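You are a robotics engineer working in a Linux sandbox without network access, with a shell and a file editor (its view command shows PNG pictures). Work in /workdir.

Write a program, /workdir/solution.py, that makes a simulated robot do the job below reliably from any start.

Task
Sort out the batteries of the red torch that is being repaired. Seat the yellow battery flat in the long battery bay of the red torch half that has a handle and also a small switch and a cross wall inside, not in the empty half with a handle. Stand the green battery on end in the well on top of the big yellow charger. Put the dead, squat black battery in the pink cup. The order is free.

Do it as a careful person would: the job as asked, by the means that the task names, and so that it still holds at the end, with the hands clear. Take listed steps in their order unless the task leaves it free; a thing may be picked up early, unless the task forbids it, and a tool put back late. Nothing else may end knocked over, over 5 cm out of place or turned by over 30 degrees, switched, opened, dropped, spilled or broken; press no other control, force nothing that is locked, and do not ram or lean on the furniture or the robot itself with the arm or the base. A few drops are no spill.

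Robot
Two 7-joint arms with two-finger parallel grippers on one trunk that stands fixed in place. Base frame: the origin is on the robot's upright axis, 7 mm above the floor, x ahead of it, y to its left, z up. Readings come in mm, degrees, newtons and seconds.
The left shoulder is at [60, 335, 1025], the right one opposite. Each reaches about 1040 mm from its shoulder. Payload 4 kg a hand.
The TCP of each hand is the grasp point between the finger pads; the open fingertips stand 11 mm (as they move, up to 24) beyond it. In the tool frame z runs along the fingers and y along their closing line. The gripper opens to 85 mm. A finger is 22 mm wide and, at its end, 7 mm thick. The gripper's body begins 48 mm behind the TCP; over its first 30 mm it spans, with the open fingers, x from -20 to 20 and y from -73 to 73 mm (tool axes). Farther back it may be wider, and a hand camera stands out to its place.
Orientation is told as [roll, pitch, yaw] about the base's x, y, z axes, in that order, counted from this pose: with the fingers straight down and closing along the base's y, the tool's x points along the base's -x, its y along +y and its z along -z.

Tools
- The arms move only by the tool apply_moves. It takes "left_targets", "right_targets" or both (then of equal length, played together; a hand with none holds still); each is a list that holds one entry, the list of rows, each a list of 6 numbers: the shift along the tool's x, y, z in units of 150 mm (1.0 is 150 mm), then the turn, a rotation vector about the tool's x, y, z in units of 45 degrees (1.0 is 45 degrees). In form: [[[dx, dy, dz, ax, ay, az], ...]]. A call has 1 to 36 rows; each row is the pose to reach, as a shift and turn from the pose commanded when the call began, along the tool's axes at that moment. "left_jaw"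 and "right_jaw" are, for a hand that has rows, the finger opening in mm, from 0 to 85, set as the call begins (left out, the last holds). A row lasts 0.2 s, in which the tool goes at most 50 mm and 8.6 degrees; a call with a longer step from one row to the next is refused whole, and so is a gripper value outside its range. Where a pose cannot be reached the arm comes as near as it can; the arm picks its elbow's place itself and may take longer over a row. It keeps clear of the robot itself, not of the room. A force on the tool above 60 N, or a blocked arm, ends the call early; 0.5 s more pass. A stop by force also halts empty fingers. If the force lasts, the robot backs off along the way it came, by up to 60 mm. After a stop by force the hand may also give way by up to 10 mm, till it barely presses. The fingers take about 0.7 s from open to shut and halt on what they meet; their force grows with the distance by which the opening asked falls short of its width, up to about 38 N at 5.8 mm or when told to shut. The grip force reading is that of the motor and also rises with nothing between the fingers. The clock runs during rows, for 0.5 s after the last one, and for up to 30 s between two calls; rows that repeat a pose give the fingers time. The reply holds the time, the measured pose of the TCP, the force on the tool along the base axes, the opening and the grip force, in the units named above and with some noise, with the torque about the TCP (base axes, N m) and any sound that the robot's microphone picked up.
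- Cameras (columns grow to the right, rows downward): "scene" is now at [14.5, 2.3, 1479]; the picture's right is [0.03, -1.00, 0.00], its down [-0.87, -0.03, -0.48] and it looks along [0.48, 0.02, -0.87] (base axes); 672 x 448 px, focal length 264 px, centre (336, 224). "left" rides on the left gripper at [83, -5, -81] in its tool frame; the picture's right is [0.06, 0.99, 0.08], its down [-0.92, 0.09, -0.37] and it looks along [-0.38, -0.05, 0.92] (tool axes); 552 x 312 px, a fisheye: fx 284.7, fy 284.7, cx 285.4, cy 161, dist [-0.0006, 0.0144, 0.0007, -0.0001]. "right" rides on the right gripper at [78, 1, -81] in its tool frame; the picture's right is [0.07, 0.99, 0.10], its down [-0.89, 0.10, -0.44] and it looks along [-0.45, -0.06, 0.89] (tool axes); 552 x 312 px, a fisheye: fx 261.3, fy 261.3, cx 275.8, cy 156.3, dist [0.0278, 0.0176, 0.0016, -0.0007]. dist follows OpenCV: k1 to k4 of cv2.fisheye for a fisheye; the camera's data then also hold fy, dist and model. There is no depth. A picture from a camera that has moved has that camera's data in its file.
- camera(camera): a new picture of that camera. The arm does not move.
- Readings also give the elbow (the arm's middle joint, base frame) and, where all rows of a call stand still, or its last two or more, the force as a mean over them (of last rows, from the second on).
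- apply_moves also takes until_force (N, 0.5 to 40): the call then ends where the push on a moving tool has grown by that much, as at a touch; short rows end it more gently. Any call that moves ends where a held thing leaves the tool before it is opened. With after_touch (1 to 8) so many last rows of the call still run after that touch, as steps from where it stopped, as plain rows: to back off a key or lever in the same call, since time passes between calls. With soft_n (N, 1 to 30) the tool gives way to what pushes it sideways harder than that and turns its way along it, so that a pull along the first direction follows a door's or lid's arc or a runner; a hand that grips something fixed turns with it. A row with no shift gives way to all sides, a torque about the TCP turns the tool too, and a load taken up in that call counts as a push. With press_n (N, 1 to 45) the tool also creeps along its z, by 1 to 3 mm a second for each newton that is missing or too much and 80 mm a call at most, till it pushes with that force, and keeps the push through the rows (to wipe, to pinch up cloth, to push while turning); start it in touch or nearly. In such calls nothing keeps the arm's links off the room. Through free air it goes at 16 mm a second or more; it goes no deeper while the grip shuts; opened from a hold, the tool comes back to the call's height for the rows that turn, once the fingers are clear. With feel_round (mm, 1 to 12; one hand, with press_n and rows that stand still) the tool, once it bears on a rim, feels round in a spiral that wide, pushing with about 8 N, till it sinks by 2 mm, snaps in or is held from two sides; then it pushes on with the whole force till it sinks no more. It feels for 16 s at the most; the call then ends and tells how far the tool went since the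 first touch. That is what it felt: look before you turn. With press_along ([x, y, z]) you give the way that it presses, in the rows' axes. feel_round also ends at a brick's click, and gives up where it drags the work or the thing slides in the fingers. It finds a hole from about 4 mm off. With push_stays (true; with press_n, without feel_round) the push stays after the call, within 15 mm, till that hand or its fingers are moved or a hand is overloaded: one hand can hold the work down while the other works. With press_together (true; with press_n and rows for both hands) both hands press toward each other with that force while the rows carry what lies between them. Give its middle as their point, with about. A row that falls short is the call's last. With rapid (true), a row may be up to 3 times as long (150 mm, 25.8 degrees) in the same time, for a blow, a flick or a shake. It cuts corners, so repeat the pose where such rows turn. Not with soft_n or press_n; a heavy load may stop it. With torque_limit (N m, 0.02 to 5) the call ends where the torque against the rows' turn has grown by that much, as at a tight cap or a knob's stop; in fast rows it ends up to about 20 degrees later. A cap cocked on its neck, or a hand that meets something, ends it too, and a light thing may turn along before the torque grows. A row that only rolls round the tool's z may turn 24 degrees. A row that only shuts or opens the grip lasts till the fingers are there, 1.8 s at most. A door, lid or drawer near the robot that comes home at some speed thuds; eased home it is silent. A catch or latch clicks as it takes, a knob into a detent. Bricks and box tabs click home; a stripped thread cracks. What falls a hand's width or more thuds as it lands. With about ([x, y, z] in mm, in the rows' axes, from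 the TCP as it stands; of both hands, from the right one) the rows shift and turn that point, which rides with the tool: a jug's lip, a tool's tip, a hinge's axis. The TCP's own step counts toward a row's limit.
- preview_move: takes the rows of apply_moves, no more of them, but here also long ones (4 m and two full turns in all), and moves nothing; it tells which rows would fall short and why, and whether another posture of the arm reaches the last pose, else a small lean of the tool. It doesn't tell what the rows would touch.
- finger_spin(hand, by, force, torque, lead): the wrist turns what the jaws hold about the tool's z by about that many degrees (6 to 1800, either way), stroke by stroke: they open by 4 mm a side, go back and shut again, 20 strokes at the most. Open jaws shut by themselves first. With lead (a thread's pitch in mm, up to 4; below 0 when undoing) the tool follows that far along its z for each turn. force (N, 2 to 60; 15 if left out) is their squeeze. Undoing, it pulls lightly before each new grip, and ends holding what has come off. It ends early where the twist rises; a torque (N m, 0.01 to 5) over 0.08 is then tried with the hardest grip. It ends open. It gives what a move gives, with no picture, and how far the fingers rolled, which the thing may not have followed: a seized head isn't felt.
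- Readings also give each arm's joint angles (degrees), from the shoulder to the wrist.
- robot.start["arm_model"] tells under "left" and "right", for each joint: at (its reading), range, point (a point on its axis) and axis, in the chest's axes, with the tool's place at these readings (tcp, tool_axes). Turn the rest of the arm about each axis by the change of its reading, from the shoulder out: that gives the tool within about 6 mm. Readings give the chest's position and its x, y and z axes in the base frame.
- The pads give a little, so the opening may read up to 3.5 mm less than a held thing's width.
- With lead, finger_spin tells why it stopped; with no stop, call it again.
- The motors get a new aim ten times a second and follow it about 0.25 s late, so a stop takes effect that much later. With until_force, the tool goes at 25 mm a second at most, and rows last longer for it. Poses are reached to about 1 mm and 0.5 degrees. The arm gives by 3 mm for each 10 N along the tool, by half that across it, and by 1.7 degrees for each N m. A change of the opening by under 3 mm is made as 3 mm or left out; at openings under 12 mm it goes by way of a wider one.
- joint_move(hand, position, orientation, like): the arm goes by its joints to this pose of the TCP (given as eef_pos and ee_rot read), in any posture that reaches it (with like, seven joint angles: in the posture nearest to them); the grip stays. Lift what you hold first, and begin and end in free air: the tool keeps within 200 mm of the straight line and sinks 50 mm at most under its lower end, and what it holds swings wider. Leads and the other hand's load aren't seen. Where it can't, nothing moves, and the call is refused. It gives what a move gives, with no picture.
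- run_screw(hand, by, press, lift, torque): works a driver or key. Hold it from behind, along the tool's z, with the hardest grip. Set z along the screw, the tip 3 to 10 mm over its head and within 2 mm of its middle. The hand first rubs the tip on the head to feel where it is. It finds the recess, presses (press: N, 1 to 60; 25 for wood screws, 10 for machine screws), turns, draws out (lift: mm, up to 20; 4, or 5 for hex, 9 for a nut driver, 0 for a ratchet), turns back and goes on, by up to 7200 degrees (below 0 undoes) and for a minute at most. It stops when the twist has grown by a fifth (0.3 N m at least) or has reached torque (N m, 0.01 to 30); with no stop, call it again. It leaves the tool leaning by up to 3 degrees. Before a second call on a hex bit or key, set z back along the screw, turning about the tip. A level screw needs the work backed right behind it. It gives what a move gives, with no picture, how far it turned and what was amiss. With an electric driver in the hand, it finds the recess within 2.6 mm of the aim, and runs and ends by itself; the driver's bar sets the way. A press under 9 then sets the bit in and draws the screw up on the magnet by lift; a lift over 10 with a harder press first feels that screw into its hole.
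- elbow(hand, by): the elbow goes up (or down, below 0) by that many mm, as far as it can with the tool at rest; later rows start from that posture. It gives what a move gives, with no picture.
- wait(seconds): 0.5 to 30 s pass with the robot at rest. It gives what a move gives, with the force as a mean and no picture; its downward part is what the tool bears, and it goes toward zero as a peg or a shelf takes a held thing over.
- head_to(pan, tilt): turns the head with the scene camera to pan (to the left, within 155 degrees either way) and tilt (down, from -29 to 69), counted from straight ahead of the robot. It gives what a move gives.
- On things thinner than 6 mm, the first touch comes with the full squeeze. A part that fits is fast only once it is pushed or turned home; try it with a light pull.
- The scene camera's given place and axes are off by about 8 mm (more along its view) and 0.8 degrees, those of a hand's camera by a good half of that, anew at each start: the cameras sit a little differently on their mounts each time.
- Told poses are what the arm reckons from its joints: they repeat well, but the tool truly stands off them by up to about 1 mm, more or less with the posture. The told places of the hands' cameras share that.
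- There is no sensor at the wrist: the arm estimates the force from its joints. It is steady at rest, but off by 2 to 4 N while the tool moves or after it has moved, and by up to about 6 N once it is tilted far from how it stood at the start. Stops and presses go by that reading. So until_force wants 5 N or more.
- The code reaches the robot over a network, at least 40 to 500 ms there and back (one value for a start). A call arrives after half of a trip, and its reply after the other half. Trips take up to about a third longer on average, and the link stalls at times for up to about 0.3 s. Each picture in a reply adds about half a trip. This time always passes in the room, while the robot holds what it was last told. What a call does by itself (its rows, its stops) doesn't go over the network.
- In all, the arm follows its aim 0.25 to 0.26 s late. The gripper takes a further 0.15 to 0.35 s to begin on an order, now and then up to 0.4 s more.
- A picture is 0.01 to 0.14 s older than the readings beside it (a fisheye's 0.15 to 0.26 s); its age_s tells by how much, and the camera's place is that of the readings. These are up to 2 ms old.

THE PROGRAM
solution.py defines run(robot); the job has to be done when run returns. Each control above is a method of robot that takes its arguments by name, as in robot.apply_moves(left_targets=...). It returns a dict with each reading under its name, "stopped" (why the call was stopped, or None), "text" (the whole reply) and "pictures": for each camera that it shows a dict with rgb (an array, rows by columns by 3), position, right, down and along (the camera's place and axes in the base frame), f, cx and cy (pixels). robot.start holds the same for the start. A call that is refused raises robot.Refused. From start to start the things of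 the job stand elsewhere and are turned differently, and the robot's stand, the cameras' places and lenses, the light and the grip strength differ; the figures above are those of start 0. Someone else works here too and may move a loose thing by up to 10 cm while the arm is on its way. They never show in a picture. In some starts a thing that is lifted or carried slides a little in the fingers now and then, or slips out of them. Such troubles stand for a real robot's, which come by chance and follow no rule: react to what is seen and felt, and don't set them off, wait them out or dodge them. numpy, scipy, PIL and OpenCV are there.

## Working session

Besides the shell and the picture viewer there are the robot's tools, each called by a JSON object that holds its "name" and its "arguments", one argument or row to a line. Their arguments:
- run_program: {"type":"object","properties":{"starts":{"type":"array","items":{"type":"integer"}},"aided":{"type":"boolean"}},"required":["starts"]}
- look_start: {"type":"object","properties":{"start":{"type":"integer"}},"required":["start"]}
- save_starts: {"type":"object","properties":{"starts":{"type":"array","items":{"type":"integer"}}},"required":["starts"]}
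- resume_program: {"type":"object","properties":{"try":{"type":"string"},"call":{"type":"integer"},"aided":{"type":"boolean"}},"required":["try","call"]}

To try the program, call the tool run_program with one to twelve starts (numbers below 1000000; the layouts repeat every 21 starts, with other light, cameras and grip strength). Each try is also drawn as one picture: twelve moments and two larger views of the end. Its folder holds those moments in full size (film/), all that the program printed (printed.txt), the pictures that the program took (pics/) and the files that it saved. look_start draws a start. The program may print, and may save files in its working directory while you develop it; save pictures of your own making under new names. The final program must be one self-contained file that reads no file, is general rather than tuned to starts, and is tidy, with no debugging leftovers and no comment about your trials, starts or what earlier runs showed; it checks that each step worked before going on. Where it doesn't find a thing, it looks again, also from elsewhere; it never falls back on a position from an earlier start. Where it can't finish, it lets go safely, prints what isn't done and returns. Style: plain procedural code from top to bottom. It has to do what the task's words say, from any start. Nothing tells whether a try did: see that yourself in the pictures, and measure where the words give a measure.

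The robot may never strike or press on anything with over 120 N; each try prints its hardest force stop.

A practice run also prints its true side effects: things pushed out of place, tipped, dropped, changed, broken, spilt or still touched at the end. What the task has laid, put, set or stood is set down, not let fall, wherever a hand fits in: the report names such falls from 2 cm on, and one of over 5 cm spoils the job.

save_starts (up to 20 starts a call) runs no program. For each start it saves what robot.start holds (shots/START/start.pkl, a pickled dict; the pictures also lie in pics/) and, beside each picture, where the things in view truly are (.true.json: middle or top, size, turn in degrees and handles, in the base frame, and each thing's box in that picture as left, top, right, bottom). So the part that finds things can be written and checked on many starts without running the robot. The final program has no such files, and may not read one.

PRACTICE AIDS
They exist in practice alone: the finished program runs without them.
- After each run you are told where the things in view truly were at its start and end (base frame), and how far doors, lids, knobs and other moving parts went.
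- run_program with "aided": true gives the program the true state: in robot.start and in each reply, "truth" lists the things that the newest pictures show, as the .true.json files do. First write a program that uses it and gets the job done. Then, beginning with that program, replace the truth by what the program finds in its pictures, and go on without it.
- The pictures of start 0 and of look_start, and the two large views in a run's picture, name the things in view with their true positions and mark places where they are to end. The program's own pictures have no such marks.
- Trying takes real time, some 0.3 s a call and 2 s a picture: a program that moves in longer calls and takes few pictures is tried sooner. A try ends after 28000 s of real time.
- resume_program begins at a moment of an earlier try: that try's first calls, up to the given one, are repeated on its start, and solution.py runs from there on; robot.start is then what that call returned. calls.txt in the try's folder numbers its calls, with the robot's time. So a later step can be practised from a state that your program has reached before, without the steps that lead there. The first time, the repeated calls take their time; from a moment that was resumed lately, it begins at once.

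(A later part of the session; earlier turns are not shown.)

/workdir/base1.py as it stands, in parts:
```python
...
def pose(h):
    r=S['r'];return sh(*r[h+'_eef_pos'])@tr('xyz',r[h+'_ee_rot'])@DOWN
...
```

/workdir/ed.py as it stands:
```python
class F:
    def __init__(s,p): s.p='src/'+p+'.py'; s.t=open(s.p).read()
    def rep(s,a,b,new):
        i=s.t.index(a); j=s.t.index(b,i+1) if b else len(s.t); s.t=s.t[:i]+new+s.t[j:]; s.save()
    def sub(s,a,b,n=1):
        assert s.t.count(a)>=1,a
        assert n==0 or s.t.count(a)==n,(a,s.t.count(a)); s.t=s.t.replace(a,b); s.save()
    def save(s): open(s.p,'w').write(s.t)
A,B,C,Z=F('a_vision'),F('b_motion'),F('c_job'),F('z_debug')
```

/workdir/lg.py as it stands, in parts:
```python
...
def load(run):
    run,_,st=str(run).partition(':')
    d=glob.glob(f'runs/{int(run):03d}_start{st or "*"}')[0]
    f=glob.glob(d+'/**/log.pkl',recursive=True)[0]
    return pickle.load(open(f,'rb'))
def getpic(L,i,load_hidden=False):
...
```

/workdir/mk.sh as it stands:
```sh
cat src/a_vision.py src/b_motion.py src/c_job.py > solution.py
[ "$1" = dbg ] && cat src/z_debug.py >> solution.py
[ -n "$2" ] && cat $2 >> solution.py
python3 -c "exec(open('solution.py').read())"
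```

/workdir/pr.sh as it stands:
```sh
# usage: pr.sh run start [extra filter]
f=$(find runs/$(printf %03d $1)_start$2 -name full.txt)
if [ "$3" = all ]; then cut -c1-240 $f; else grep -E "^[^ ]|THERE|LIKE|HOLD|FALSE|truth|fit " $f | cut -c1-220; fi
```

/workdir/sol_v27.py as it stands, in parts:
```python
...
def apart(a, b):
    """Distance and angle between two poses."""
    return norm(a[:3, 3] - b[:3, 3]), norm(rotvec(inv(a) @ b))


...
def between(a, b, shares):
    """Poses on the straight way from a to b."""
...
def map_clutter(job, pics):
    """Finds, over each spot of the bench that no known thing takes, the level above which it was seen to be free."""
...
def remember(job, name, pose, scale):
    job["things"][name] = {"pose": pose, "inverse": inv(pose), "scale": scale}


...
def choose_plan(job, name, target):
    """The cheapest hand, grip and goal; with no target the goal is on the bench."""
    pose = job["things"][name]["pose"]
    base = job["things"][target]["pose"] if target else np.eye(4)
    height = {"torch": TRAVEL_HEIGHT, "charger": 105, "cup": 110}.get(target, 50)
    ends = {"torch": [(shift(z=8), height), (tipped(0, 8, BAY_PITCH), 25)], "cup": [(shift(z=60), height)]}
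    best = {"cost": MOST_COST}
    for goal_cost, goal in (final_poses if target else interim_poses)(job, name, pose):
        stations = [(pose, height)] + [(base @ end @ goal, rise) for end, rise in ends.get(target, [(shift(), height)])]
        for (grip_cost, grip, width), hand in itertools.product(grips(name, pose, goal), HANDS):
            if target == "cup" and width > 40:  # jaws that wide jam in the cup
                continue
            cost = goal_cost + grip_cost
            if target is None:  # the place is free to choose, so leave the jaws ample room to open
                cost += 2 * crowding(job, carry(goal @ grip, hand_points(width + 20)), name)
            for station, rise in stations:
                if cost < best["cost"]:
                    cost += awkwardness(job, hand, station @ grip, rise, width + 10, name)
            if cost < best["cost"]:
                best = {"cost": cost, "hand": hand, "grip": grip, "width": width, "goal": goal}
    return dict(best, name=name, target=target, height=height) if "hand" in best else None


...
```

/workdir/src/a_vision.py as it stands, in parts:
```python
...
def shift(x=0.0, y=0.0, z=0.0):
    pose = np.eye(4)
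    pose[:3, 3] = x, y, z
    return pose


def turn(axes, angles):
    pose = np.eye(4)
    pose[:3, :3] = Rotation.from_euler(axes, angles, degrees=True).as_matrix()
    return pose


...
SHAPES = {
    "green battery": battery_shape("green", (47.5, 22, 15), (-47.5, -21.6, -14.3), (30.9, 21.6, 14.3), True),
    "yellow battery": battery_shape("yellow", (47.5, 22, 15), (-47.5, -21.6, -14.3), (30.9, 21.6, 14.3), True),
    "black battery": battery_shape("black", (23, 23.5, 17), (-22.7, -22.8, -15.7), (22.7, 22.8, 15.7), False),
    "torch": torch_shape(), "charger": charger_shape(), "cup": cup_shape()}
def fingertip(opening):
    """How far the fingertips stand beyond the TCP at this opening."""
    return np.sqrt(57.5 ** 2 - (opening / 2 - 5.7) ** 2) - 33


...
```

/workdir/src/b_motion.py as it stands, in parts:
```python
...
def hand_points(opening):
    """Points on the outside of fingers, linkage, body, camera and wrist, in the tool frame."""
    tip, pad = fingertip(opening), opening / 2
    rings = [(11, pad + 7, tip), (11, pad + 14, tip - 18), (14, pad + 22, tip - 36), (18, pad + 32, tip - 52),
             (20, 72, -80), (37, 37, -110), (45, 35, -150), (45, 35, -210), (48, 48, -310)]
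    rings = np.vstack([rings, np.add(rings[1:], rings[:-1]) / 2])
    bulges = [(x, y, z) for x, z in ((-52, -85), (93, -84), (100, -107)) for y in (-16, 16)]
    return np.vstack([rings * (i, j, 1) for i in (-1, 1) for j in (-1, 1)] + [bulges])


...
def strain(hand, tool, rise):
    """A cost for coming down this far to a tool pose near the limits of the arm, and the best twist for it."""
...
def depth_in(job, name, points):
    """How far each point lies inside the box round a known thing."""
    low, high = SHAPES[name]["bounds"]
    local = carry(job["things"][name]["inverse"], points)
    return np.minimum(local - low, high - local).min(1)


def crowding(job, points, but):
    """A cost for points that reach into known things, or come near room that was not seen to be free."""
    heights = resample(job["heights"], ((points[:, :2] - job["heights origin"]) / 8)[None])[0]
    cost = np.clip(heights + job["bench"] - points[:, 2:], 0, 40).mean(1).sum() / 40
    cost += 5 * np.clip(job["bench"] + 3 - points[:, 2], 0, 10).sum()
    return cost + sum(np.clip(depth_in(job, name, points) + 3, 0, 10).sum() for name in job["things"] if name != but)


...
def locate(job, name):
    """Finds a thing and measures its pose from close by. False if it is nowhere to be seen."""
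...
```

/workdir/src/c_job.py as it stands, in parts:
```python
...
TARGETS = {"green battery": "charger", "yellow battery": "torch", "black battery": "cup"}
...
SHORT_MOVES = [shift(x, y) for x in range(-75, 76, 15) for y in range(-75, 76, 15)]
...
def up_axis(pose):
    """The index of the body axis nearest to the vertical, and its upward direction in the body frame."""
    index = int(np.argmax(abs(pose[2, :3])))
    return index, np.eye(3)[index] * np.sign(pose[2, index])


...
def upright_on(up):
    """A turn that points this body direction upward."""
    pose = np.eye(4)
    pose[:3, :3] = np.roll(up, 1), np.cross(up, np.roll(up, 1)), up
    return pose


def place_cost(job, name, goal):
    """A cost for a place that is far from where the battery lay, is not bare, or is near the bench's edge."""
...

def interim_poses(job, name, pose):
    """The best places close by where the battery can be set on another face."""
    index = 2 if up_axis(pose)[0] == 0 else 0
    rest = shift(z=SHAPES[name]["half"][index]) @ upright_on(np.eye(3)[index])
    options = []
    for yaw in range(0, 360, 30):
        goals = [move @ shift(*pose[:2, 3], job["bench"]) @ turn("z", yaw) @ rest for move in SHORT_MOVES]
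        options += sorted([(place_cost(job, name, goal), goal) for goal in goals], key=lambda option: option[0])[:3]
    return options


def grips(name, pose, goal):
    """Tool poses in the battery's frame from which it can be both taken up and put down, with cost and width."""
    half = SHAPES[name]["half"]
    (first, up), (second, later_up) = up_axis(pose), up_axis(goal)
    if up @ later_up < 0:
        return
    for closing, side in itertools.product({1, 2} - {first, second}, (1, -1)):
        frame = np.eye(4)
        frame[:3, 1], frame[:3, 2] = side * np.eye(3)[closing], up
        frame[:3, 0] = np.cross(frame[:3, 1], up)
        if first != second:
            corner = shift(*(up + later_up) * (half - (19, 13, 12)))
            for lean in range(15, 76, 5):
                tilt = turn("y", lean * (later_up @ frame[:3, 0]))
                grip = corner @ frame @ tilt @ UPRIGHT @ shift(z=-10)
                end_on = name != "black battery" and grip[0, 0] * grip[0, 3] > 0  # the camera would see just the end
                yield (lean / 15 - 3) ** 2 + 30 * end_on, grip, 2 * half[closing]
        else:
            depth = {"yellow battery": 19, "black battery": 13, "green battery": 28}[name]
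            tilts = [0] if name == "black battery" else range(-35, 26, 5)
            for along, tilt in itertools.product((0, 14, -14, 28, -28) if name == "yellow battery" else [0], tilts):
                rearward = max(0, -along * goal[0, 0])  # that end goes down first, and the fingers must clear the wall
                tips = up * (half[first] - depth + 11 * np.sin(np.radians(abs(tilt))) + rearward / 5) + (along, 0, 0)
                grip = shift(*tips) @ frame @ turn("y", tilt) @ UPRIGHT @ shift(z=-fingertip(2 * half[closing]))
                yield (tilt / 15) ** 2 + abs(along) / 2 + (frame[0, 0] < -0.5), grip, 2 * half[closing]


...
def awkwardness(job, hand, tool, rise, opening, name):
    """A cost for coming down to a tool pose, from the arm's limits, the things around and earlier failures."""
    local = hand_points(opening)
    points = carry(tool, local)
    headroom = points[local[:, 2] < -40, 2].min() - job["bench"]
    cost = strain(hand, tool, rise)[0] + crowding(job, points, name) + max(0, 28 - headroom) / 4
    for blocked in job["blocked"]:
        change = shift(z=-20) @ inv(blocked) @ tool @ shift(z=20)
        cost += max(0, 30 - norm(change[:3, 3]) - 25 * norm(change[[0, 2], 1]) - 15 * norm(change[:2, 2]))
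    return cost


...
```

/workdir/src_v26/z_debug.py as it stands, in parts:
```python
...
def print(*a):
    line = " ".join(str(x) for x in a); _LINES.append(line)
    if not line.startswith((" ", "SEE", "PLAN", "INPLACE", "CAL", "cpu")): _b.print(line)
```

View /tmp/pc.png

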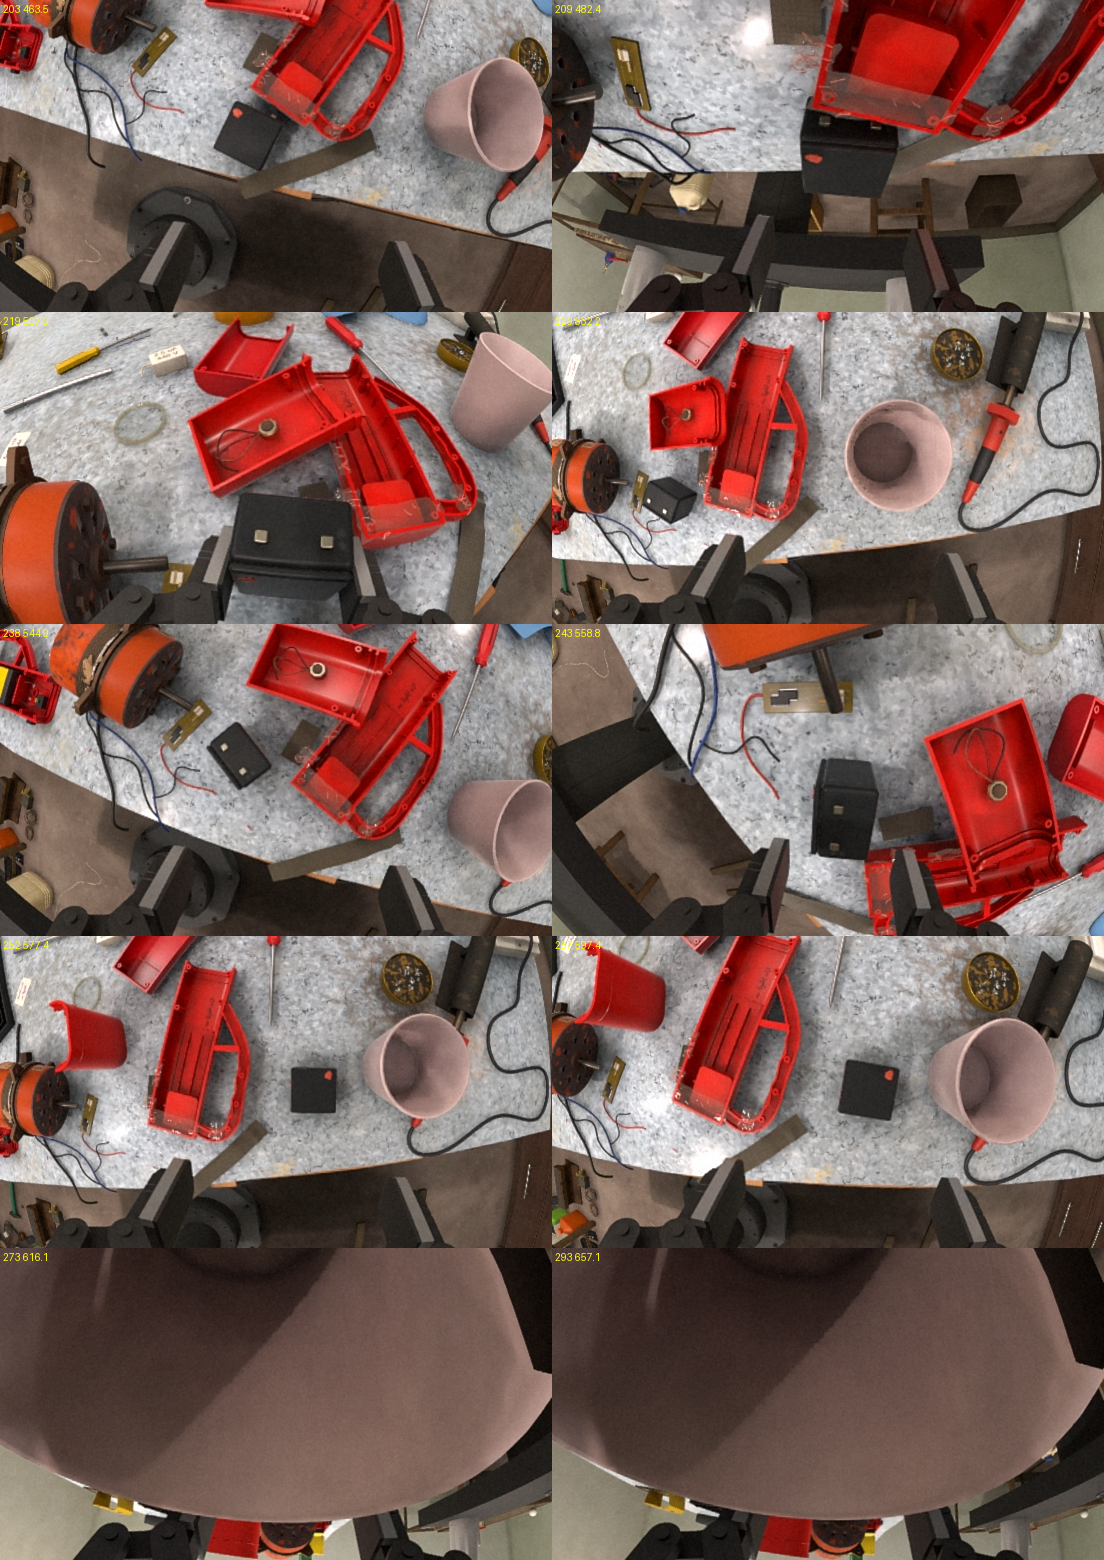

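```bash
cd /workdir && python3 - <<'EOF'
import json,glob
for f in glob.glob('shots/[0-3]/pics/*scene.true.json'):
    j=json.load(open(f))
    print([t for t in (j if isinstance(j,list) else j.get('things',j)) if t['name']=='black battery'])
EOF
cp -r src src_v27; python3 - <<'EOF'
from ed import *
C.rep('def interim_poses(job, name, pose):','def grips(name, pose, goal):','''def interim_poses(job, name, pose):
    """The best places close by where the battery can be set on another face, but never on its terminals."""
    faces = [(0, (0, 0, 1)), (0, (0, 0, -1))] if up_axis(pose)[0] == 0 else [(0, (1, 0, 0))]
    if name == "black battery":  # short enough to be gripped over its terminals, though less firmly
        faces += [(20, (0, 1, 0)), (20, (0, -1, 0))]
    options = []
    for (cost, up), yaw in itertools.product(faces, range(0, 360, 30)):
        rest = shift(*pose[:2, 3], job["bench"] + abs(SHAPES[name]["half"] @ up)) @ turn("z", yaw) @ upright_on(up)
        places = [(cost + place_cost(job, name, move @ rest), move @ rest) for move in SHORT_MOVES]
        options += sorted(places, key=lambda place: place[0])[:3]
    return options


''')
C.sub('''    for closing, side in itertools.product({1, 2} - {first, second}, (1, -1)):''','''    for closing, side in itertools.product(set(np.flatnonzero(half < 35)) - {first, second}, (1, -1)):''')
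C.sub('''(half - (19, 13, 12))''','''(half - (19, 19 if closing == 0 else 13, 12))''')
EOF
grep -h "^PLAN.*name:black.*target:None" runs/02[357]*/full.txt | sed -E 's/.*cost:([0-9.]+).*/\1/' | sort -n | tr '\n' ' '
cat > /tmp/only_black.py <<'EOF'
_sb2 = sort_battery
def sort_battery(job, name):
    return _sb2(job, name) if name == "black battery" else locate(job, TARGETS[name])
EOF
bash mk.sh dbg /tmp/only_black.py
```

```text
[{'name': 'black battery', 'centre': [540.0, -178.0, 783.0], 'size': [47.0, 50.0, 34.0], 'yaw': -96.0, 'tilt': 0, 'foot_top_z': [766.0, 800.0], 'box': [419, 262, 437, 282]}]
[{'name': 'black battery', 'centre': [495.0, -371.0, 783.0], 'size': [47.0, 50.0, 34.0], 'yaw': -108.0, 'tilt': 0, 'foot_top_z': [766.0, 800.0], 'box': [409, 153, 427, 172]}]
[{'name': 'black battery', 'centre': [550.0, -230.0, 770.0], 'size': [47.0, 50.0, 34.0], 'yaw': -98.0, 'tilt': 0, 'foot_top_z': [753.0, 787.0], 'box': [404, 180, 421, 199]}]
[{'name': 'black battery', 'centre': [578.0, -176.0, 783.0], 'size': [47.0, 50.0, 34.0], 'yaw': -94.0, 'tilt': 0, 'foot_top_z': [766.0, 800.0], 'box': [445, 177, 468, 201]}]
6.38 8.96 8.97 9.54 9.64 9.65 9.86 9.89 10.1 10.2 10.3 10.3 10.4 10.5 10.7 10.8 10.9 11.2 11.2 11.2 11.2 11.4 11.4 11.5 11.8 11.8 11.9 12.3 13.3 13.4 13.9 14.2 14.4 14.8 15 15.4 15.7 17.8 18.4 18.4 19.2 19.4 23.1 30.4 
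```

{"name": "resume_program", "arguments": {
  "try": "028_start84",
  "call": 267,
  "aided": true
}}

```text
start 84: the program ran to its end; ended at 1133 s after 255 calls; force stops 0; side effects: torch head tipped; torch head was pushed out of place; heap s cup was pushed out of place; picture: runs/029_start84/film.png
truly, at the start (base frame, mm): yellow battery middle [603.0, -169.0, 768.0], turned -9.0 degrees; torch battery bay top [563.0, 192.0, 758.0], turned -87.0 degrees; green battery middle [510.0, 346.0, 768.0], turned 98.0 degrees; charger well top [560.0, 652.0, 785.0], turned 67.0 degrees; tool stand middle [1182.0, 227.0, 779.0], turned -176.0 degrees; black battery middle [550.0, -230.0, 770.0], turned -98.0 degrees; heap s cup top [632.0, -421.0, 757.0], turned -99.0 degrees; torch case middle [586.0, 173.0, 766.0], turned -87.0 degrees; motor shaft middle [620.0, -99.0, 790.0], turned to 0.0 degrees (shut 0.0, open 360.0); fan motor middle [632.0, -31.0, 804.0], turned -100.0 degrees; black wire middle [544.0, -113.0, 755.0]; red wire middle [554.0, -117.0, 754.0]; motor lead middle [551.0, -47.0, 758.0]; motor lead middle [550.0, -35.0, 760.0]; motor cable middle [526.0, -29.0, 754.0]; torch switch middle [535.0, 98.0, 769.0], slid to 0.0 (shut 0.0, open 8.0)
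truly, at the end (base frame, mm): yellow battery middle [564.0, 195.0, 773.0], turned -87.0 degrees; torch battery bay top [564.0, 194.0, 758.0], turned -87.0 degrees; green battery middle [559.0, 649.0, 832.0], turned 73.0 degrees; tool stand middle [1182.0, 227.0, 779.0], turned -176.0 degrees; black battery middle [650.0, -498.0, 781.0], turned 96.0 degrees; heap s cup top [649.0, -498.0, 757.0], turned -65.0 degrees
truly, parts that move: motor shaft turns from 0 (shut) to 360 (open) degrees: 0 at the start, 0 to 0 on the way, 0 at the end; torch switch slides from 0 (shut) to 8 (open) mm: 0 at the start, 0 to 0 on the way, 0 at the end; charger switch slides from 0 (shut) to 12 (open) mm: -0 at the start, -0 to -0 on the way, -0 at the end; carton flap turns from 0 (shut) to 150 (open) degrees: -0 at the start, -0 to -0 on the way, -0 at the end; iron mains switch turns from -12 (shut) to 12 (open) degrees: -12 at the start, -12 to -12 on the way, -12 at the end; tool drawer slides from 0 (shut) to 260 (open) mm: -0 at the start, -0 to -0 on the way, -0 at the end; meter power key slides from 0 (shut) to 2 (open) mm: -0 at the start, -0 to -0 on the way, -0 at the end
Done: the green battery into the charger.
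Done: the yellow battery into the torch.
Done: the black battery into the cup.
```

```bash
cd /workdir && bash pr.sh 29 84 all | grep -vE "SEE (charger|torch)" | grep -E "^[^ ]|THERE|FALSE|truth|take_up" | sed -E 's/ j\[[^]]*\]//' | cut -c1-215 | head -60
```

```text
CAL 754.0 (753, 2950) 753.27 [[-1.18, 1.02, 2.47, -0.34, 0.3, 0.35], [1.12, -5.3, -5.47, -0.54, 0.22, -0.34]]
SEE cup [30, 31] [ 654.  -488.   753.3] (0.885, <[ 640.7 -491.4  753.3] yaw-0.4 upz+ lean0.0>, 1)
INPLACE black battery False (0, 1, 0.447)
SEE black battery [32, 33] [ 624.  -390.   770.3] (0.943, <[ 620.4 -397.1  770.3] yaw-93.9 upz+ lean0.0>, 0.992)
PLAN None
PLAN {cost:23.1, hand:right, grip:<[ 9.7  0.  13.2] yaw0.0 upz- lean35.0>, width:47, goal:<[ 620.4 -397.1  776.3] yaw90.0 upx+ lean0.0>, name:black battery, target:None, height:50}
     truth 34 black b [ 620 -398  770] 176 0; heap s  [ 641 -492  757] -65 
   THERE black battery p34 False 0/80 0/80 0/80 0/80 0/80 d[0. 0. 0.] r0.0 <[ 620.4 -397.1  770.3] yaw-93.9 upz+ lean0.0>
SEE cup [35, 36] [ 640.7 -491.4  753.3] (0.859, <[ 640.6 -491.3  753.3] yaw1.5 upz+ lean0.0>, 1)
INPLACE black battery False (0, 1, 0.428)
SEE black battery [37, 38] [ 620.4 -397.1  770.3] (0.941, <[ 620.6 -397.2  770.3] yaw-93.7 upz+ lean0.0>, 0.991)
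PLAN None
PLAN {cost:21.4, hand:right, grip:<[ 9.7  0.  13.2] yaw0.0 upz- lean35.0>, width:47, goal:<[ 620.6 -397.2  776.3] yaw90.0 upx+ lean0.0>, name:black battery, target:None, height:50}
     truth 39 black b [ 620 -398  770] 176 0; heap s  [ 641 -492  757] -65 
   THERE black battery p39 True 0/80 0/80 0/80 0/80 0/80 d[0. 0. 0.] r-0.0 <[ 620.6 -397.2  770.3] yaw-93.7 upz+ lean0.0>
  mv c154 t918.1 creep<take_up r [ 620.  -406.9  783.5] e[ 0.4 -0.7 37.2] 1.5 F[0.5, -0.6, 4.6] w61.3 FALSE stopped in row 9 (right hand): TOUCH 
SEE cup [40, 41] [ 640.6 -491.3  753.3] (0.853, <[ 640.4 -491.2  753.3] yaw2.3 upz+ lean0.0>, 1)
INPLACE black battery False (0, 1, 0.429)
SEE black battery [42, 43] [ 620.6 -397.2  770.3] (0.941, <[ 620.5 -397.2  770.3] yaw-93.7 upz+ lean0.0>, 0.992)
PLAN None
PLAN {cost:33.1, hand:right, grip:<[ -0.  -13.2  10. ] yaw90.0 upx+ lean30.0>, width:46, goal:<[ 620.5 -382.2  776.8] yaw-30.0 upy- lean0.0>, name:black battery, target:None, height:50}
     truth 44 black b [ 620 -398  770] 176 0; heap s  [ 640 -491  757] -66 
   THERE black battery p44 True 44/45 43/45 44/45 44/45 44/45 d[-0.9  0.3  0.1] r0.0 <[ 619.6 -396.9  770.4] yaw-93.7 upz+ lean0.0>
  mv c177 t973.3 creep<take_up r [ 606.5 -396.1  780.4] e[0.1 0.1 0.6] 0.1 F[-0.3, 2.5, 0.0] w60.5   
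  mv c178 t975.6 set_jaw<take_up r [ 606.5 -396.   780.6] e[ 0.3 -0.3 -0.3] 0.1 F[-1.5, 1.5, -0.6] w49.7   
     truth 45 black b [ 621 -383  801] 145 90; heap s  [ 649 -498  757] -65 
  mv c192 t1006.0 creep<put_on_bench r [ 625.5 -373.6  786.9] e[ 0.6 -0.   4.2] 0.1 F[-1.2, 0.1, -0.9] w49.7 FALSE stopped in row 10 (right hand): TOUCH 
SEE cup [46, 47] [ 640.4 -491.2  753.3] (0.877, <[ 649.5 -498.1  753.3] yaw-1.0 upz+ lean0.0>, 1)
INPLACE black battery False (0, 1, 0.428)
SEE black battery [48, 49] [ 620.6 -382.3  777.8] (0.951, <[ 619.  -381.3  776.3] yaw-119.9 upx+ lean0.0>, 1.02)
PLAN {cost:0.198, hand:right, grip:<[33.4  0.  -0. ] yaw-90.0 upy+ lean0.0>, width:34, goal:<[ 0.  0. 27.] yaw-90.0 upx+ lean0.0>, name:black battery, target:cup, height:110}
     truth 50 black b [ 620 -382  777] 59 90
   THERE black battery p50 True 55/80 58/80 59/80 66/80 51/80 d[-0.   0.1 -0.6] r-1.0 <[ 619.  -381.2  775.7] yaw-120.9 upx+ lean0.0>
  mv c214 t1049.9 creep<take_up r [ 619.  -381.2  809.1] e[ 0.1  0.  -0.2] 0.1 F[-0.6, 0.0, 0.6] w48.3   
  mv c215 t1052.1 set_jaw<take_up r [ 619.  -381.2  809. ] e[ 0.3 -0.1  0.2] 0.1 F[0.0, -0.2, 0.3] w34.0   
     truth 51 black b [ 651 -498  887] -72 90; heap s  [ 649 -498  757] -65 
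   THERE cup p51 True 21/24 22/24 20/24 21/24 21/24 d[-0.3 -0.3  0.2] r0.0 <[ 649.2 -498.3  753.4] yaw-1.0 upz+ lean0.0>
SEE cup [52, 53] [ 649.2 -498.3  753.4] (0.798, <[ 649.4 -497.8  753.4] yaw-1.7 upz+ lean0.0>, 1)
INPLACE black battery True (1, 0.185, 0.157)
SEE cup [58, 59] [ 649.4 -497.8  753.4] (0.787, <[ 649.4 -498.   753.4] yaw-2.4 upz+ lean0.0>, 1)
INPLACE black battery True (1, 0.159, 0.16)
Done: the green battery into the charger.
Done: the yellow battery into the torch.
Done: the black battery into the cup.
cpu 42
```

```bash
cd /workdir && python3 - <<'EOF'
from ed import *
C.sub('''        frame = np.eye(4)
        frame[:3, 1]''','''        width = 2 * half[closing] + 3.5 * (closing == 0)  # the terminals stand out
        frame = np.eye(4)
        frame[:3, 1]''')
C.sub("30 * end_on, grip, 2 * half[closing]","30 * end_on, grip, width")
C.sub("fingertip(2 * half[closing])","fingertip(width)")
C.sub("(frame[0, 0] < -0.5), grip, 2 * half[closing]","(frame[0, 0] < -0.5), grip, width")
C.sub('''    headroom = points[local[:, 2] < -40, 2].min() - job["bench"]
    cost = strain(hand, tool, rise)[0] + crowding(job, points, name) + max(0, 28 - headroom) / 4
''','''    body = points[local[:, 2] < -40]
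    cost = strain(hand, tool, rise)[0] + crowding(job, points, name) + max(0, job["bench"] + 28 - body[:, 2].min()) / 4
    cost += 30 * any(depth_in(job, other, body).max() > 5 for other in job["things"] if other != name)
''')
EOF
bash mk.sh dbg /tmp/only_black.py; awk 'length>120' src/[abc]*.py
```

```text
(no output)
```

{"name": "resume_program", "arguments": {
  "try": "028_start84",
  "call": 267,
  "aided": true
}}

```text
start 84: the program ran to its end; ended at 1309 s after 345 calls; force stops 0; side effects: torch head tipped; torch head was pushed out of place; heap s cup was pushed out of place; picture: runs/030_start84/film.png
truly, at the start (base frame, mm): yellow battery middle [603.0, -169.0, 768.0], turned -9.0 degrees; torch battery bay top [563.0, 192.0, 758.0], turned -87.0 degrees; green battery middle [510.0, 346.0, 768.0], turned 98.0 degrees; charger well top [560.0, 652.0, 785.0], turned 67.0 degrees; tool stand middle [1182.0, 227.0, 779.0], turned -176.0 degrees; black battery middle [550.0, -230.0, 770.0], turned -98.0 degrees; heap s cup top [632.0, -421.0, 757.0], turned -99.0 degrees; torch case middle [586.0, 173.0, 766.0], turned -87.0 degrees; motor shaft middle [620.0, -99.0, 790.0], turned to 0.0 degrees (shut 0.0, open 360.0); fan motor middle [632.0, -31.0, 804.0], turned -100.0 degrees; black wire middle [544.0, -113.0, 755.0]; red wire middle [554.0, -117.0, 754.0]; motor lead middle [551.0, -47.0, 758.0]; motor lead middle [550.0, -35.0, 760.0]; motor cable middle [526.0, -29.0, 754.0]; torch switch middle [535.0, 98.0, 769.0], slid to 0.0 (shut 0.0, open 8.0)
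truly, at the end (base frame, mm): yellow battery middle [564.0, 195.0, 773.0], turned -87.0 degrees; torch battery bay top [564.0, 194.0, 758.0], turned -87.0 degrees; green battery middle [559.0, 649.0, 832.0], turned 73.0 degrees; tool stand middle [1182.0, 227.0, 779.0], turned -176.0 degrees; black battery middle [662.0, -510.0, 782.0], turned -26.0 degrees; heap s cup top [665.0, -508.0, 757.0], turned -61.0 degrees
truly, parts that move: motor shaft turns from 0 (shut) to 360 (open) degrees: 0 at the start, 0 to 0 on the way, 0 at the end; torch switch slides from 0 (shut) to 8 (open) mm: 0 at the start, 0 to 0 on the way, 0 at the end; charger switch slides from 0 (shut) to 12 (open) mm: -0 at the start, -0 to -0 on the way, -0 at the end; meter power key slides from 0 (shut) to 2 (open) mm: -0 at the start, -0 to -0 on the way, -0 at the end; carton flap turns from 0 (shut) to 150 (open) degrees: -0 at the start, -0 to -0 on the way, -0 at the end; tool drawer slides from 0 (shut) to 260 (open) mm: -0 at the start, -0 to -0 on the way, -0 at the end
The black battery slipped out of the fingers.
The black battery slipped out of the fingers.
Done: the green battery into the charger.
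Done: the yellow battery into the torch.
Done: the black battery into the cup.
```

```bash
cd /workdir && bash pr.sh 30 84 all | grep -E "^PLAN|THERE|FALSE|truth|take_up" | sed -E 's/ j\[[^]]*\]//' | cut -c1-215 | head -30
```

```text
PLAN None
PLAN {cost:22, hand:right, grip:<[ 9.7  0.  13.2] yaw0.0 upz- lean35.0>, width:47, goal:<[ 605.3 -397.2  776.3] yaw90.0 upx+ lean0.0>, name:black battery, target:None, height:50}
     truth 34 black b [ 620 -398  770] 176 0; heap s  [ 641 -492  757] -65 
   THERE black battery p34 False 0/80 0/80 0/80 0/80 0/80 d[0. 0. 0.] r-0.0 <[ 620.3 -397.2  770.3] yaw-93.9 upz+ lean0.0>
PLAN None
PLAN {cost:22.8, hand:right, grip:<[ 9.7  0.  13.2] yaw0.0 upz- lean35.0>, width:47, goal:<[ 605.3 -397.2  776.3] yaw90.0 upx+ lean0.0>, name:black battery, target:None, height:50}
     truth 39 black b [ 620 -398  770] 176 0; heap s  [ 641 -492  757] -65 
   THERE black battery p39 True 0/80 0/80 0/80 0/80 0/80 d[0. 0. 0.] r-0.0 <[ 620.3 -397.2  770.3] yaw-94.0 upz+ lean0.0>
  mv c154 t912.1 creep<take_up r [ 619.6 -407.   783.5] e[ 0.7 -0.6 39. ] 0.8 F[0.0, 1.5, 5.1] w61.3 FALSE stopped in row 8 (right hand): TOUCH 
PLAN None
PLAN {cost:33.1, hand:right, grip:<[ -0.  -12.7  10.7] yaw90.0 upx+ lean35.0>, width:49.5, goal:<[ 620.2 -397.   776.8] yaw30.0 upy- lean0.0>, name:black battery, target:None, height:50}
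     truth 44 black b [ 620 -398  770] 176 0; heap s  [ 641 -491  757] -66 
   THERE black battery p44 True 44/45 44/45 44/45 44/45 44/45 d[-0.2 -0.  -0.2] r0.1 <[ 619.9 -397.   770. ] yaw-93.8 upz+ lean0.0>
  mv c177 t966.0 creep<take_up r [ 607.2 -396.2  780.7] e[ 0.3 -0.   0.4] 0.2 F[-0.7, 0.1, -1.6] w63.2   
  mv c178 t968.3 set_jaw<take_up r [ 607.3 -396.2  780.9] e[-0.  -0.   0.2] 0.1 F[-0.8, 0.1, -1.9] w49.7   
     truth 45 black b [ 620 -397  797] -88 88
  mv c193 t1001.6 creep<put_on_bench r [ 614.8 -387.7  786.5] e[ 0.2 -0.7  8.1] 0.3 F[-1.0, 0.6, 0.5] w49.7 FALSE stopped in row 10 (right hand): TOUCH 
PLAN {cost:0.319, hand:right, grip:<[33.4  0.  -0. ] yaw-90.0 upy+ lean0.0>, width:34, goal:<[ 0.  0. 27.] yaw-90.0 upx+ lean0.0>, name:black battery, target:cup, height:110}
     truth 50 black b [ 620 -397  777] 119 90; heap s  [ 662 -507  757] -62 
   THERE black battery p50 True 52/80 52/80 53/80 53/80 52/80 d[0.5 0.6 0. ] r-0.2 <[ 618.9 -397.1  776.3] yaw-60.8 upx+ lean0.0>
  mv c215 t1046.2 creep<take_up r [ 618.9 -397.1  809.7] e[0.3 0.6 0.3] 0.2 F[-2.8, 1.2, 1.2] w48.3   
  mv c216 t1048.4 set_jaw<take_up r [ 619.  -396.9  809.8] e[0.3 0.1 0.6] 0.1 F[-2.4, 1.4, 1.0] w34.0   
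  mv c218 t1052.6 cross<travel r [ 662.2 -506.4  919.6] e[-6.  20.4  2.1] 5.9 F[-1.0, -0.7, -0.4] w0.0 FALSE stopped (right hand): the held thing left the tool [('heard', 'thud')]
PLAN {cost:0.413, hand:right, grip:<[33.4  0.  -0. ] yaw-90.0 upy+ lean0.0>, width:34, goal:<[ 0.  0. 27.] yaw-120.0 upx+ lean0.0>, name:black battery, target:cup, height:110}
     truth 57 black b [ 635 -373  777] 134 90; heap s  [ 665 -510  757] -57 
   THERE black battery p57 True 58/80 55/80 58/80 56/80 59/80 d[0.5 1.2 0.1] r0.3 <[ 634.2 -372.5  776.4] yaw-46.0 upx+ lean0.0>
  mv c244 t1099.4 creep<take_up r [ 634.2 -372.5  809.7] e[ 0.2 -0.1 -0.5] 0.2 F[-0.1, 2.0, 0.3] w48.3   
  mv c245 t1101.8 set_jaw<take_up r [ 634.3 -372.6  809.5] e[ 0.2 -0.   0.1] 0.0 F[0.3, 2.1, 0.1] w34.0   
  mv c246 t1103.8 go<cross r [ 634.4 -372.6  919.7] e[-0.5  0.4 -6.9] 0.0 F[-1.1, -1.2, 0.0] w0.0 FALSE stopped in row 6 (right hand): the held thing left the tool 
PLAN None
```

```bash
cd /workdir && python3 - <<'EOF'
from ed import *
B.sub("((-52, -85), (93, -84), (100, -107))","((-52, -85), (60, -95), (93, -84), (100, -107))")
EOF
bash mk.sh dbg /tmp/only_black.py; bash pr.sh 30 84 all | grep -E "mv c1(79|8[0-9]|9[0-9]) " | sed -E 's/ j\[[^]]*\]//' | cut -c1-150
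```

```text
  mv c179 t969.9 go<cross r [ 607.3 -396.2  831. ] e[-0.2 -0.3 -0.2] 0.1 F[-0.2, 0.2, -3.2] w49.7   
  mv c180 t973.4 cross<travel r [ 603.8 -400.1  841.9] e[0.3 0.2 0.5] 0.3 F[0.8, 2.7, -1.3] w49.7   
  mv c181 t976.2 cross<travel r [ 604.9 -398.8  846. ] e[-0.  -0.3 -0.1] 0.1 F[-0.2, 2.0, 0.0] w49.7   
  mv c182 t979.8 cross<travel r [ 607.2 -396.3  854.3] e[ 0.2  0.2 -0.3] 0.3 F[-0.4, 2.7, 0.3] w49.7   
  mv c183 t982.9 cross<travel r [ 609.5 -393.7  854.2] e[ 0.4 -0.4  0.3] 0.1 F[-0.9, -0.3, -3.7] w49.7   
  mv c184 t986.2 cross<travel r [ 611.8 -391.1  854.2] e[0.3 0.  0.3] 0.2 F[-2.0, 0.1, -3.0] w49.7   
  mv c185 t987.4 creep<cross r [ 611.8 -391.1  851.1] e[-0.6 -0.5 -0.5] 0.3 F[-1.3, 0.5, -2.6] w49.7   
  mv c186 t988.6 go<cross r [ 611.6 -391.3  854.2] e[-0.3  0.1 -0.1] 0.2 F[0.3, -0.3, -2.0] w49.7   
  mv c187 t991.0 cross<travel r [ 614.7 -393.   849.7] e[0.6 0.7 0.3] 0.3 F[0.1, 0.8, -2.1] w49.7   
  mv c188 t992.8 cross<travel r [ 614.8 -387.7  839.5] e[ 0.3  0.3 -0.4] 0.1 F[-2.2, -0.1, -3.6] w49.7   
  mv c189 t995.5 creep<cross r [ 614.8 -387.7  814.5] e[-0.2 -0.3 -0.5] 0.2 F[-0.9, 0.6, -2.3] w49.7   
  mv c192 t998.7 go<bring_over r [ 614.8 -387.7  814.5] e[-0.2 -0.3 -0.1] 0.2 F[-0.9, 0.6, -2.4] w49.7   
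  mv c193 t1001.6 creep<put_on_bench r [ 614.8 -387.7  786.5] e[ 0.2 -0.7  8.1] 0.3 F[-1.0, 0.6, 0.5] w49.7 FALSE stopped in row 10 (right hand): TOUC
  mv c195 t1005.2 set_jaw<let_go r [ 615.  -388.4  794.6] e[-0.1  0.6 -0.1] 0.0 F[-0.8, 0.4, 0.0] w63.7   
```

{"name": "resume_program", "arguments": {
  "try": "028_start84",
  "call": 267,
  "aided": true
}}

```text
start 84: the program ran to its end; ended at 1088 s after 239 calls; force stops 0; side effects: torch head tipped; torch head was pushed out of place; heap s cup was pushed out of place; picture: runs/031_start84/film.png
truly, at the start (base frame, mm): yellow battery middle [603.0, -169.0, 768.0], turned -9.0 degrees; torch battery bay top [563.0, 192.0, 758.0], turned -87.0 degrees; green battery middle [510.0, 346.0, 768.0], turned 98.0 degrees; charger well top [560.0, 652.0, 785.0], turned 67.0 degrees; tool stand middle [1182.0, 227.0, 779.0], turned -176.0 degrees; black battery middle [550.0, -230.0, 770.0], turned -98.0 degrees; heap s cup top [632.0, -421.0, 757.0], turned -99.0 degrees; torch case middle [586.0, 173.0, 766.0], turned -87.0 degrees; motor shaft middle [620.0, -99.0, 790.0], turned to 0.0 degrees (shut 0.0, open 360.0); fan motor middle [632.0, -31.0, 804.0], turned -100.0 degrees; black wire middle [544.0, -113.0, 755.0]; red wire middle [554.0, -117.0, 754.0]; motor lead middle [551.0, -47.0, 758.0]; motor lead middle [550.0, -35.0, 760.0]; motor cable middle [526.0, -29.0, 754.0]; torch switch middle [535.0, 98.0, 769.0], slid to 0.0 (shut 0.0, open 8.0)
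truly, at the end (base frame, mm): yellow battery middle [564.0, 195.0, 773.0], turned -87.0 degrees; torch battery bay top [564.0, 194.0, 758.0], turned -87.0 degrees; green battery middle [559.0, 649.0, 832.0], turned 73.0 degrees; tool stand middle [1182.0, 227.0, 779.0], turned -176.0 degrees; black battery middle [664.0, -508.0, 781.0], turned -140.0 degrees; heap s cup top [663.0, -507.0, 757.0], turned -62.0 degrees
truly, parts that move: motor shaft turns from 0 (shut) to 360 (open) degrees: 0 at the start, 0 to 0 on the way, 0 at the end; torch switch slides from 0 (shut) to 8 (open) mm: 0 at the start, 0 to 0 on the way, 0 at the end; charger switch slides from 0 (shut) to 12 (open) mm: -0 at the start, -0 to -0 on the way, -0 at the end; meter power key slides from 0 (shut) to 2 (open) mm: -0 at the start, -0 to -0 on the way, -0 at the end; carton flap turns from 0 (shut) to 150 (open) degrees: -0 at the start, -0 to -0 on the way, -0 at the end; tool drawer slides from 0 (shut) to 260 (open) mm: -0 at the start, -0 to -0 on the way, -0 at the end
The black battery slipped out of the fingers.
Done: the green battery into the charger.
Done: the yellow battery into the torch.
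Done: the black battery into the cup.
```

```bash
cd /workdir && bash pr.sh 31 84 all | grep -E "^PLAN|FALSE|truth" | sed -E 's/ j\[[^]]*\]//' | cut -c1-175 | head -20
```

```text
PLAN None
PLAN {cost:33.7, hand:right, grip:<[ -0.  -12.7  10.7] yaw90.0 upx+ lean35.0>, width:49.5, goal:<[ 620.2 -397.1  776.7] yaw30.0 upy- lean0.0>, name:black battery, target:None,
     truth 34 black b [ 620 -398  770] 176 0; heap s  [ 641 -492  757] -65 
     truth 35 black b [ 621 -398  801] -146 90
  mv c152 t916.6 creep<put_on_bench r [ 614.8 -387.8  786.4] e[-0.1  0.2  4. ] 0.4 F[-2.5, -0.2, -1.1] w49.7 FALSE stopped in row 10 (right hand): TOUCH 
PLAN {cost:0.317, hand:right, grip:<[33.4  0.  -0. ] yaw-90.0 upy+ lean0.0>, width:34, goal:<[ 0.  0. 27.] yaw-120.0 upx+ lean0.0>, name:black battery, target:cup, height:110}
     truth 40 black b [ 620 -398  777] 120 90; heap s  [ 663 -507  757] -62 
  mv c176 t965.0 go<cross r [ 619.2 -397.8  919.7] e[  0.1   0.3 -22.2] 0.1 F[-1.2, 1.0, -0.3] w0.0 FALSE stopped in row 5 (right hand): the held thing left the tool 
PLAN {cost:0.338, hand:right, grip:<[33.4  0.  -0. ] yaw-90.0 upy+ lean0.0>, width:34, goal:<[ 0.  0. 27.] yaw-120.0 upx+ lean0.0>, name:black battery, target:cup, height:110}
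     truth 45 black b [ 627 -399  777] 122 90; heap s  [ 663 -507  757] -62 
     truth 46 black b [ 664 -508  886] 127 90; heap s  [ 663 -507  757] -62 
```

```bash
cd /workdir && python3 - <<'EOF'
from ed import *
C.sub('''        for (grip_cost, grip, width), hand in itertools.product(grips''','''        if target is None:  # the hand turns low over the bench
            stations += [(shift(z=height - 5) @ passed, 0) for passed in between(pose, goal, (0.25, 0.5, 0.75))]
        for (grip_cost, grip, width), hand in itertools.product(grips''')
EOF
bash mk.sh dbg /tmp/only_black.py; awk 'length>120' src/[abc]*.py
cat > t26.py <<'EOF'
exec(open('lg.py').read())
O={}; exec(open('sol_v27.py').read(),O)
from multiprocessing import Pool
def one(r):
    L=load(r); out=[]; done=set()
    P={}
    def pic(i):
        if i not in P: P[i]=getpic(L,i)
        return P[i]
    survey=[pic(i) for i,e in enumerate(L['pics']) if 'calibrate' in e['stack']]+[pic(0)]
    views={}
    for name,ids,spot,guess,res in L['calls']:
        views[name]=[pic(i) for i in ids]
        if 'battery' not in name or name in done or res[0]<0.67: continue
        done.add(name)
        J=dict(L['job'],things=dict(L['pics'][ids[-1]]['things']),views=views,scene=pic(0),blocked=[],held={})
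        remember(J,name,res[1],res[2]); map_clutter(J,survey+views[TARGETS[name]]+views[name])
        t=time.process_time(); b=choose_plan(J,name,TARGETS[name]) or choose_plan(J,name,None); t=time.process_time()-t
        a=O['choose_plan'](J,name,TARGETS[name]) or O['choose_plan'](J,name,None)
        out.append(f"{name[0]} {a['cost']:.0f}>{b['cost']:.0f}"+(" HAND" if a['hand']!=b['hand'] else "")+"".join(f" {k}{apart(a[k],b[k])[0]:.0f}/{apart(a[k],b[k])[1]:.0f}" for k in ('grip','goal') if max(apart(a[k],b[k]))>.1)+(f" w{b['width']} t{t:.0f}" if name[0]=='b' else ''))
    return r+' '+' | '.join(out)
rs=[f"{int(d[5:8])}:{d.split('start')[1]}" for d in sorted(glob.glob('runs/02[57]_*'))]
with Pool(4) as p: print('\n'.join(p.map(one,rs)))
EOF
python3 t26.py
```

```text
25:59 g 3>3 | y 19>19 | b 10>12 w47.0 t3
25:60 g 3>3 | y 16>16 | b 13>15 w47.0 t3
25:61 g 4>4 | y 17>17 | b 13>15 w47.0 t3
25:63 g 2>2 | y 14>14 | b 10>12 w47.0 t3
25:64 g 8>8 | y 15>15 | b 14>17 w47.0 t3
25:65 g 1>1 | y 16>16 | b 13>16 grip3/180 goal21/0 w47.0 t3
25:66 g 6>6 | y 13>13 | b 13>15 w47.0 t3
25:67 g 4>4 | y 19>19 | b 18>21 w47.0 t3
25:68 g 12>12 | y 18>18 | b 12>14 w47.0 t3
25:69 g 3>3 | y 18>18 | b 11>13 w47.0 t3
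25:70 g 9>9 | y 18>18 | b 15>17 w47.0 t3
25:71 g 3>3 | y 18>18 | b 10>13 grip1/5 w47.0 t3
27:14 g 10>10 | y 19>19 | b 13>16 w47.0 t3
27:16 g 6>6 | y 19>19 | b 15>17 w47.0 t3
27:24 g 6>6 | y 20>20 | b 14>17 w47.0 t3
27:30 g 7>7 | y 22>22 | b 16>18 w47.0 t3
27:44 g 1>1 | y 17>17 | b 12>16 grip3/180 w47.0 t3
27:45 g 6>6 | y 21>21 | b 19>22 goal15/0 w47.0 t3
27:61 g 4>4 | y 22>22 | b 16>18 w47.0 t3
27:63 g 2>2 | y 20>20 | b 12>14 w47.0 t3
27:65 g 1>1 | y 13>13 | b 11>14 grip3/180 goal21/0 w47.0 t3
27:66 g 6>6 | y 19>19 | b 15>18 w47.0 t3
27:67 g 4>4 | y 21>21 | b 19>23 w47.0 t3
27:76 g 1>1 | y 17>17 | b 9>12 w47.0 t3
```

{"name": "resume_program", "arguments": {
  "try": "028_start84",
  "call": 267,
  "aided": true
}}

```text
start 84: the program ran to its end; ended at 1039 s after 214 calls; force stops 0; side effects: torch head tipped; torch head was pushed out of place; heap s cup was pushed out of place; picture: runs/032_start84/film.png
truly, at the start (base frame, mm): yellow battery middle [603.0, -169.0, 768.0], turned -9.0 degrees; torch battery bay top [563.0, 192.0, 758.0], turned -87.0 degrees; green battery middle [510.0, 346.0, 768.0], turned 98.0 degrees; charger well top [560.0, 652.0, 785.0], turned 67.0 degrees; tool stand middle [1182.0, 227.0, 779.0], turned -176.0 degrees; black battery middle [550.0, -230.0, 770.0], turned -98.0 degrees; heap s cup top [632.0, -421.0, 757.0], turned -99.0 degrees; torch case middle [586.0, 173.0, 766.0], turned -87.0 degrees; motor shaft middle [620.0, -99.0, 790.0], turned to 0.0 degrees (shut 0.0, open 360.0); fan motor middle [632.0, -31.0, 804.0], turned -100.0 degrees; black wire middle [544.0, -113.0, 755.0]; red wire middle [554.0, -117.0, 754.0]; motor lead middle [551.0, -47.0, 758.0]; motor lead middle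 [550.0, -35.0, 760.0]; motor cable middle [526.0, -29.0, 754.0]; torch switch middle [535.0, 98.0, 769.0], slid to 0.0 (shut 0.0, open 8.0)
truly, at the end (base frame, mm): yellow battery middle [564.0, 195.0, 773.0], turned -87.0 degrees; torch battery bay top [564.0, 194.0, 758.0], turned -87.0 degrees; green battery middle [559.0, 649.0, 832.0], turned 73.0 degrees; tool stand middle [1182.0, 227.0, 779.0], turned -176.0 degrees; black battery middle [647.0, -495.0, 781.0], turned 90.0 degrees; heap s cup top [645.0, -497.0, 757.0], turned -67.0 degrees
truly, parts that move: motor shaft turns from 0 (shut) to 360 (open) degrees: 0 at the start, 0 to 0 on the way, 0 at the end; torch switch slides from 0 (shut) to 8 (open) mm: 0 at the start, 0 to 0 on the way, 0 at the end; charger switch slides from 0 (shut) to 12 (open) mm: -0 at the start, -0 to -0 on the way, -0 at the end; meter power key slides from 0 (shut) to 2 (open) mm: -0 at the start, -0 to -0 on the way, -0 at the end; carton flap turns from 0 (shut) to 150 (open) degrees: -0 at the start, -0 to -0 on the way, -0 at the end; tool drawer slides from 0 (shut) to 260 (open) mm: -0 at the start, -0 to -0 on the way, -0 at the end
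Done: the green battery into the charger.
Done: the yellow battery into the torch.
Done: the black battery into the cup.
```

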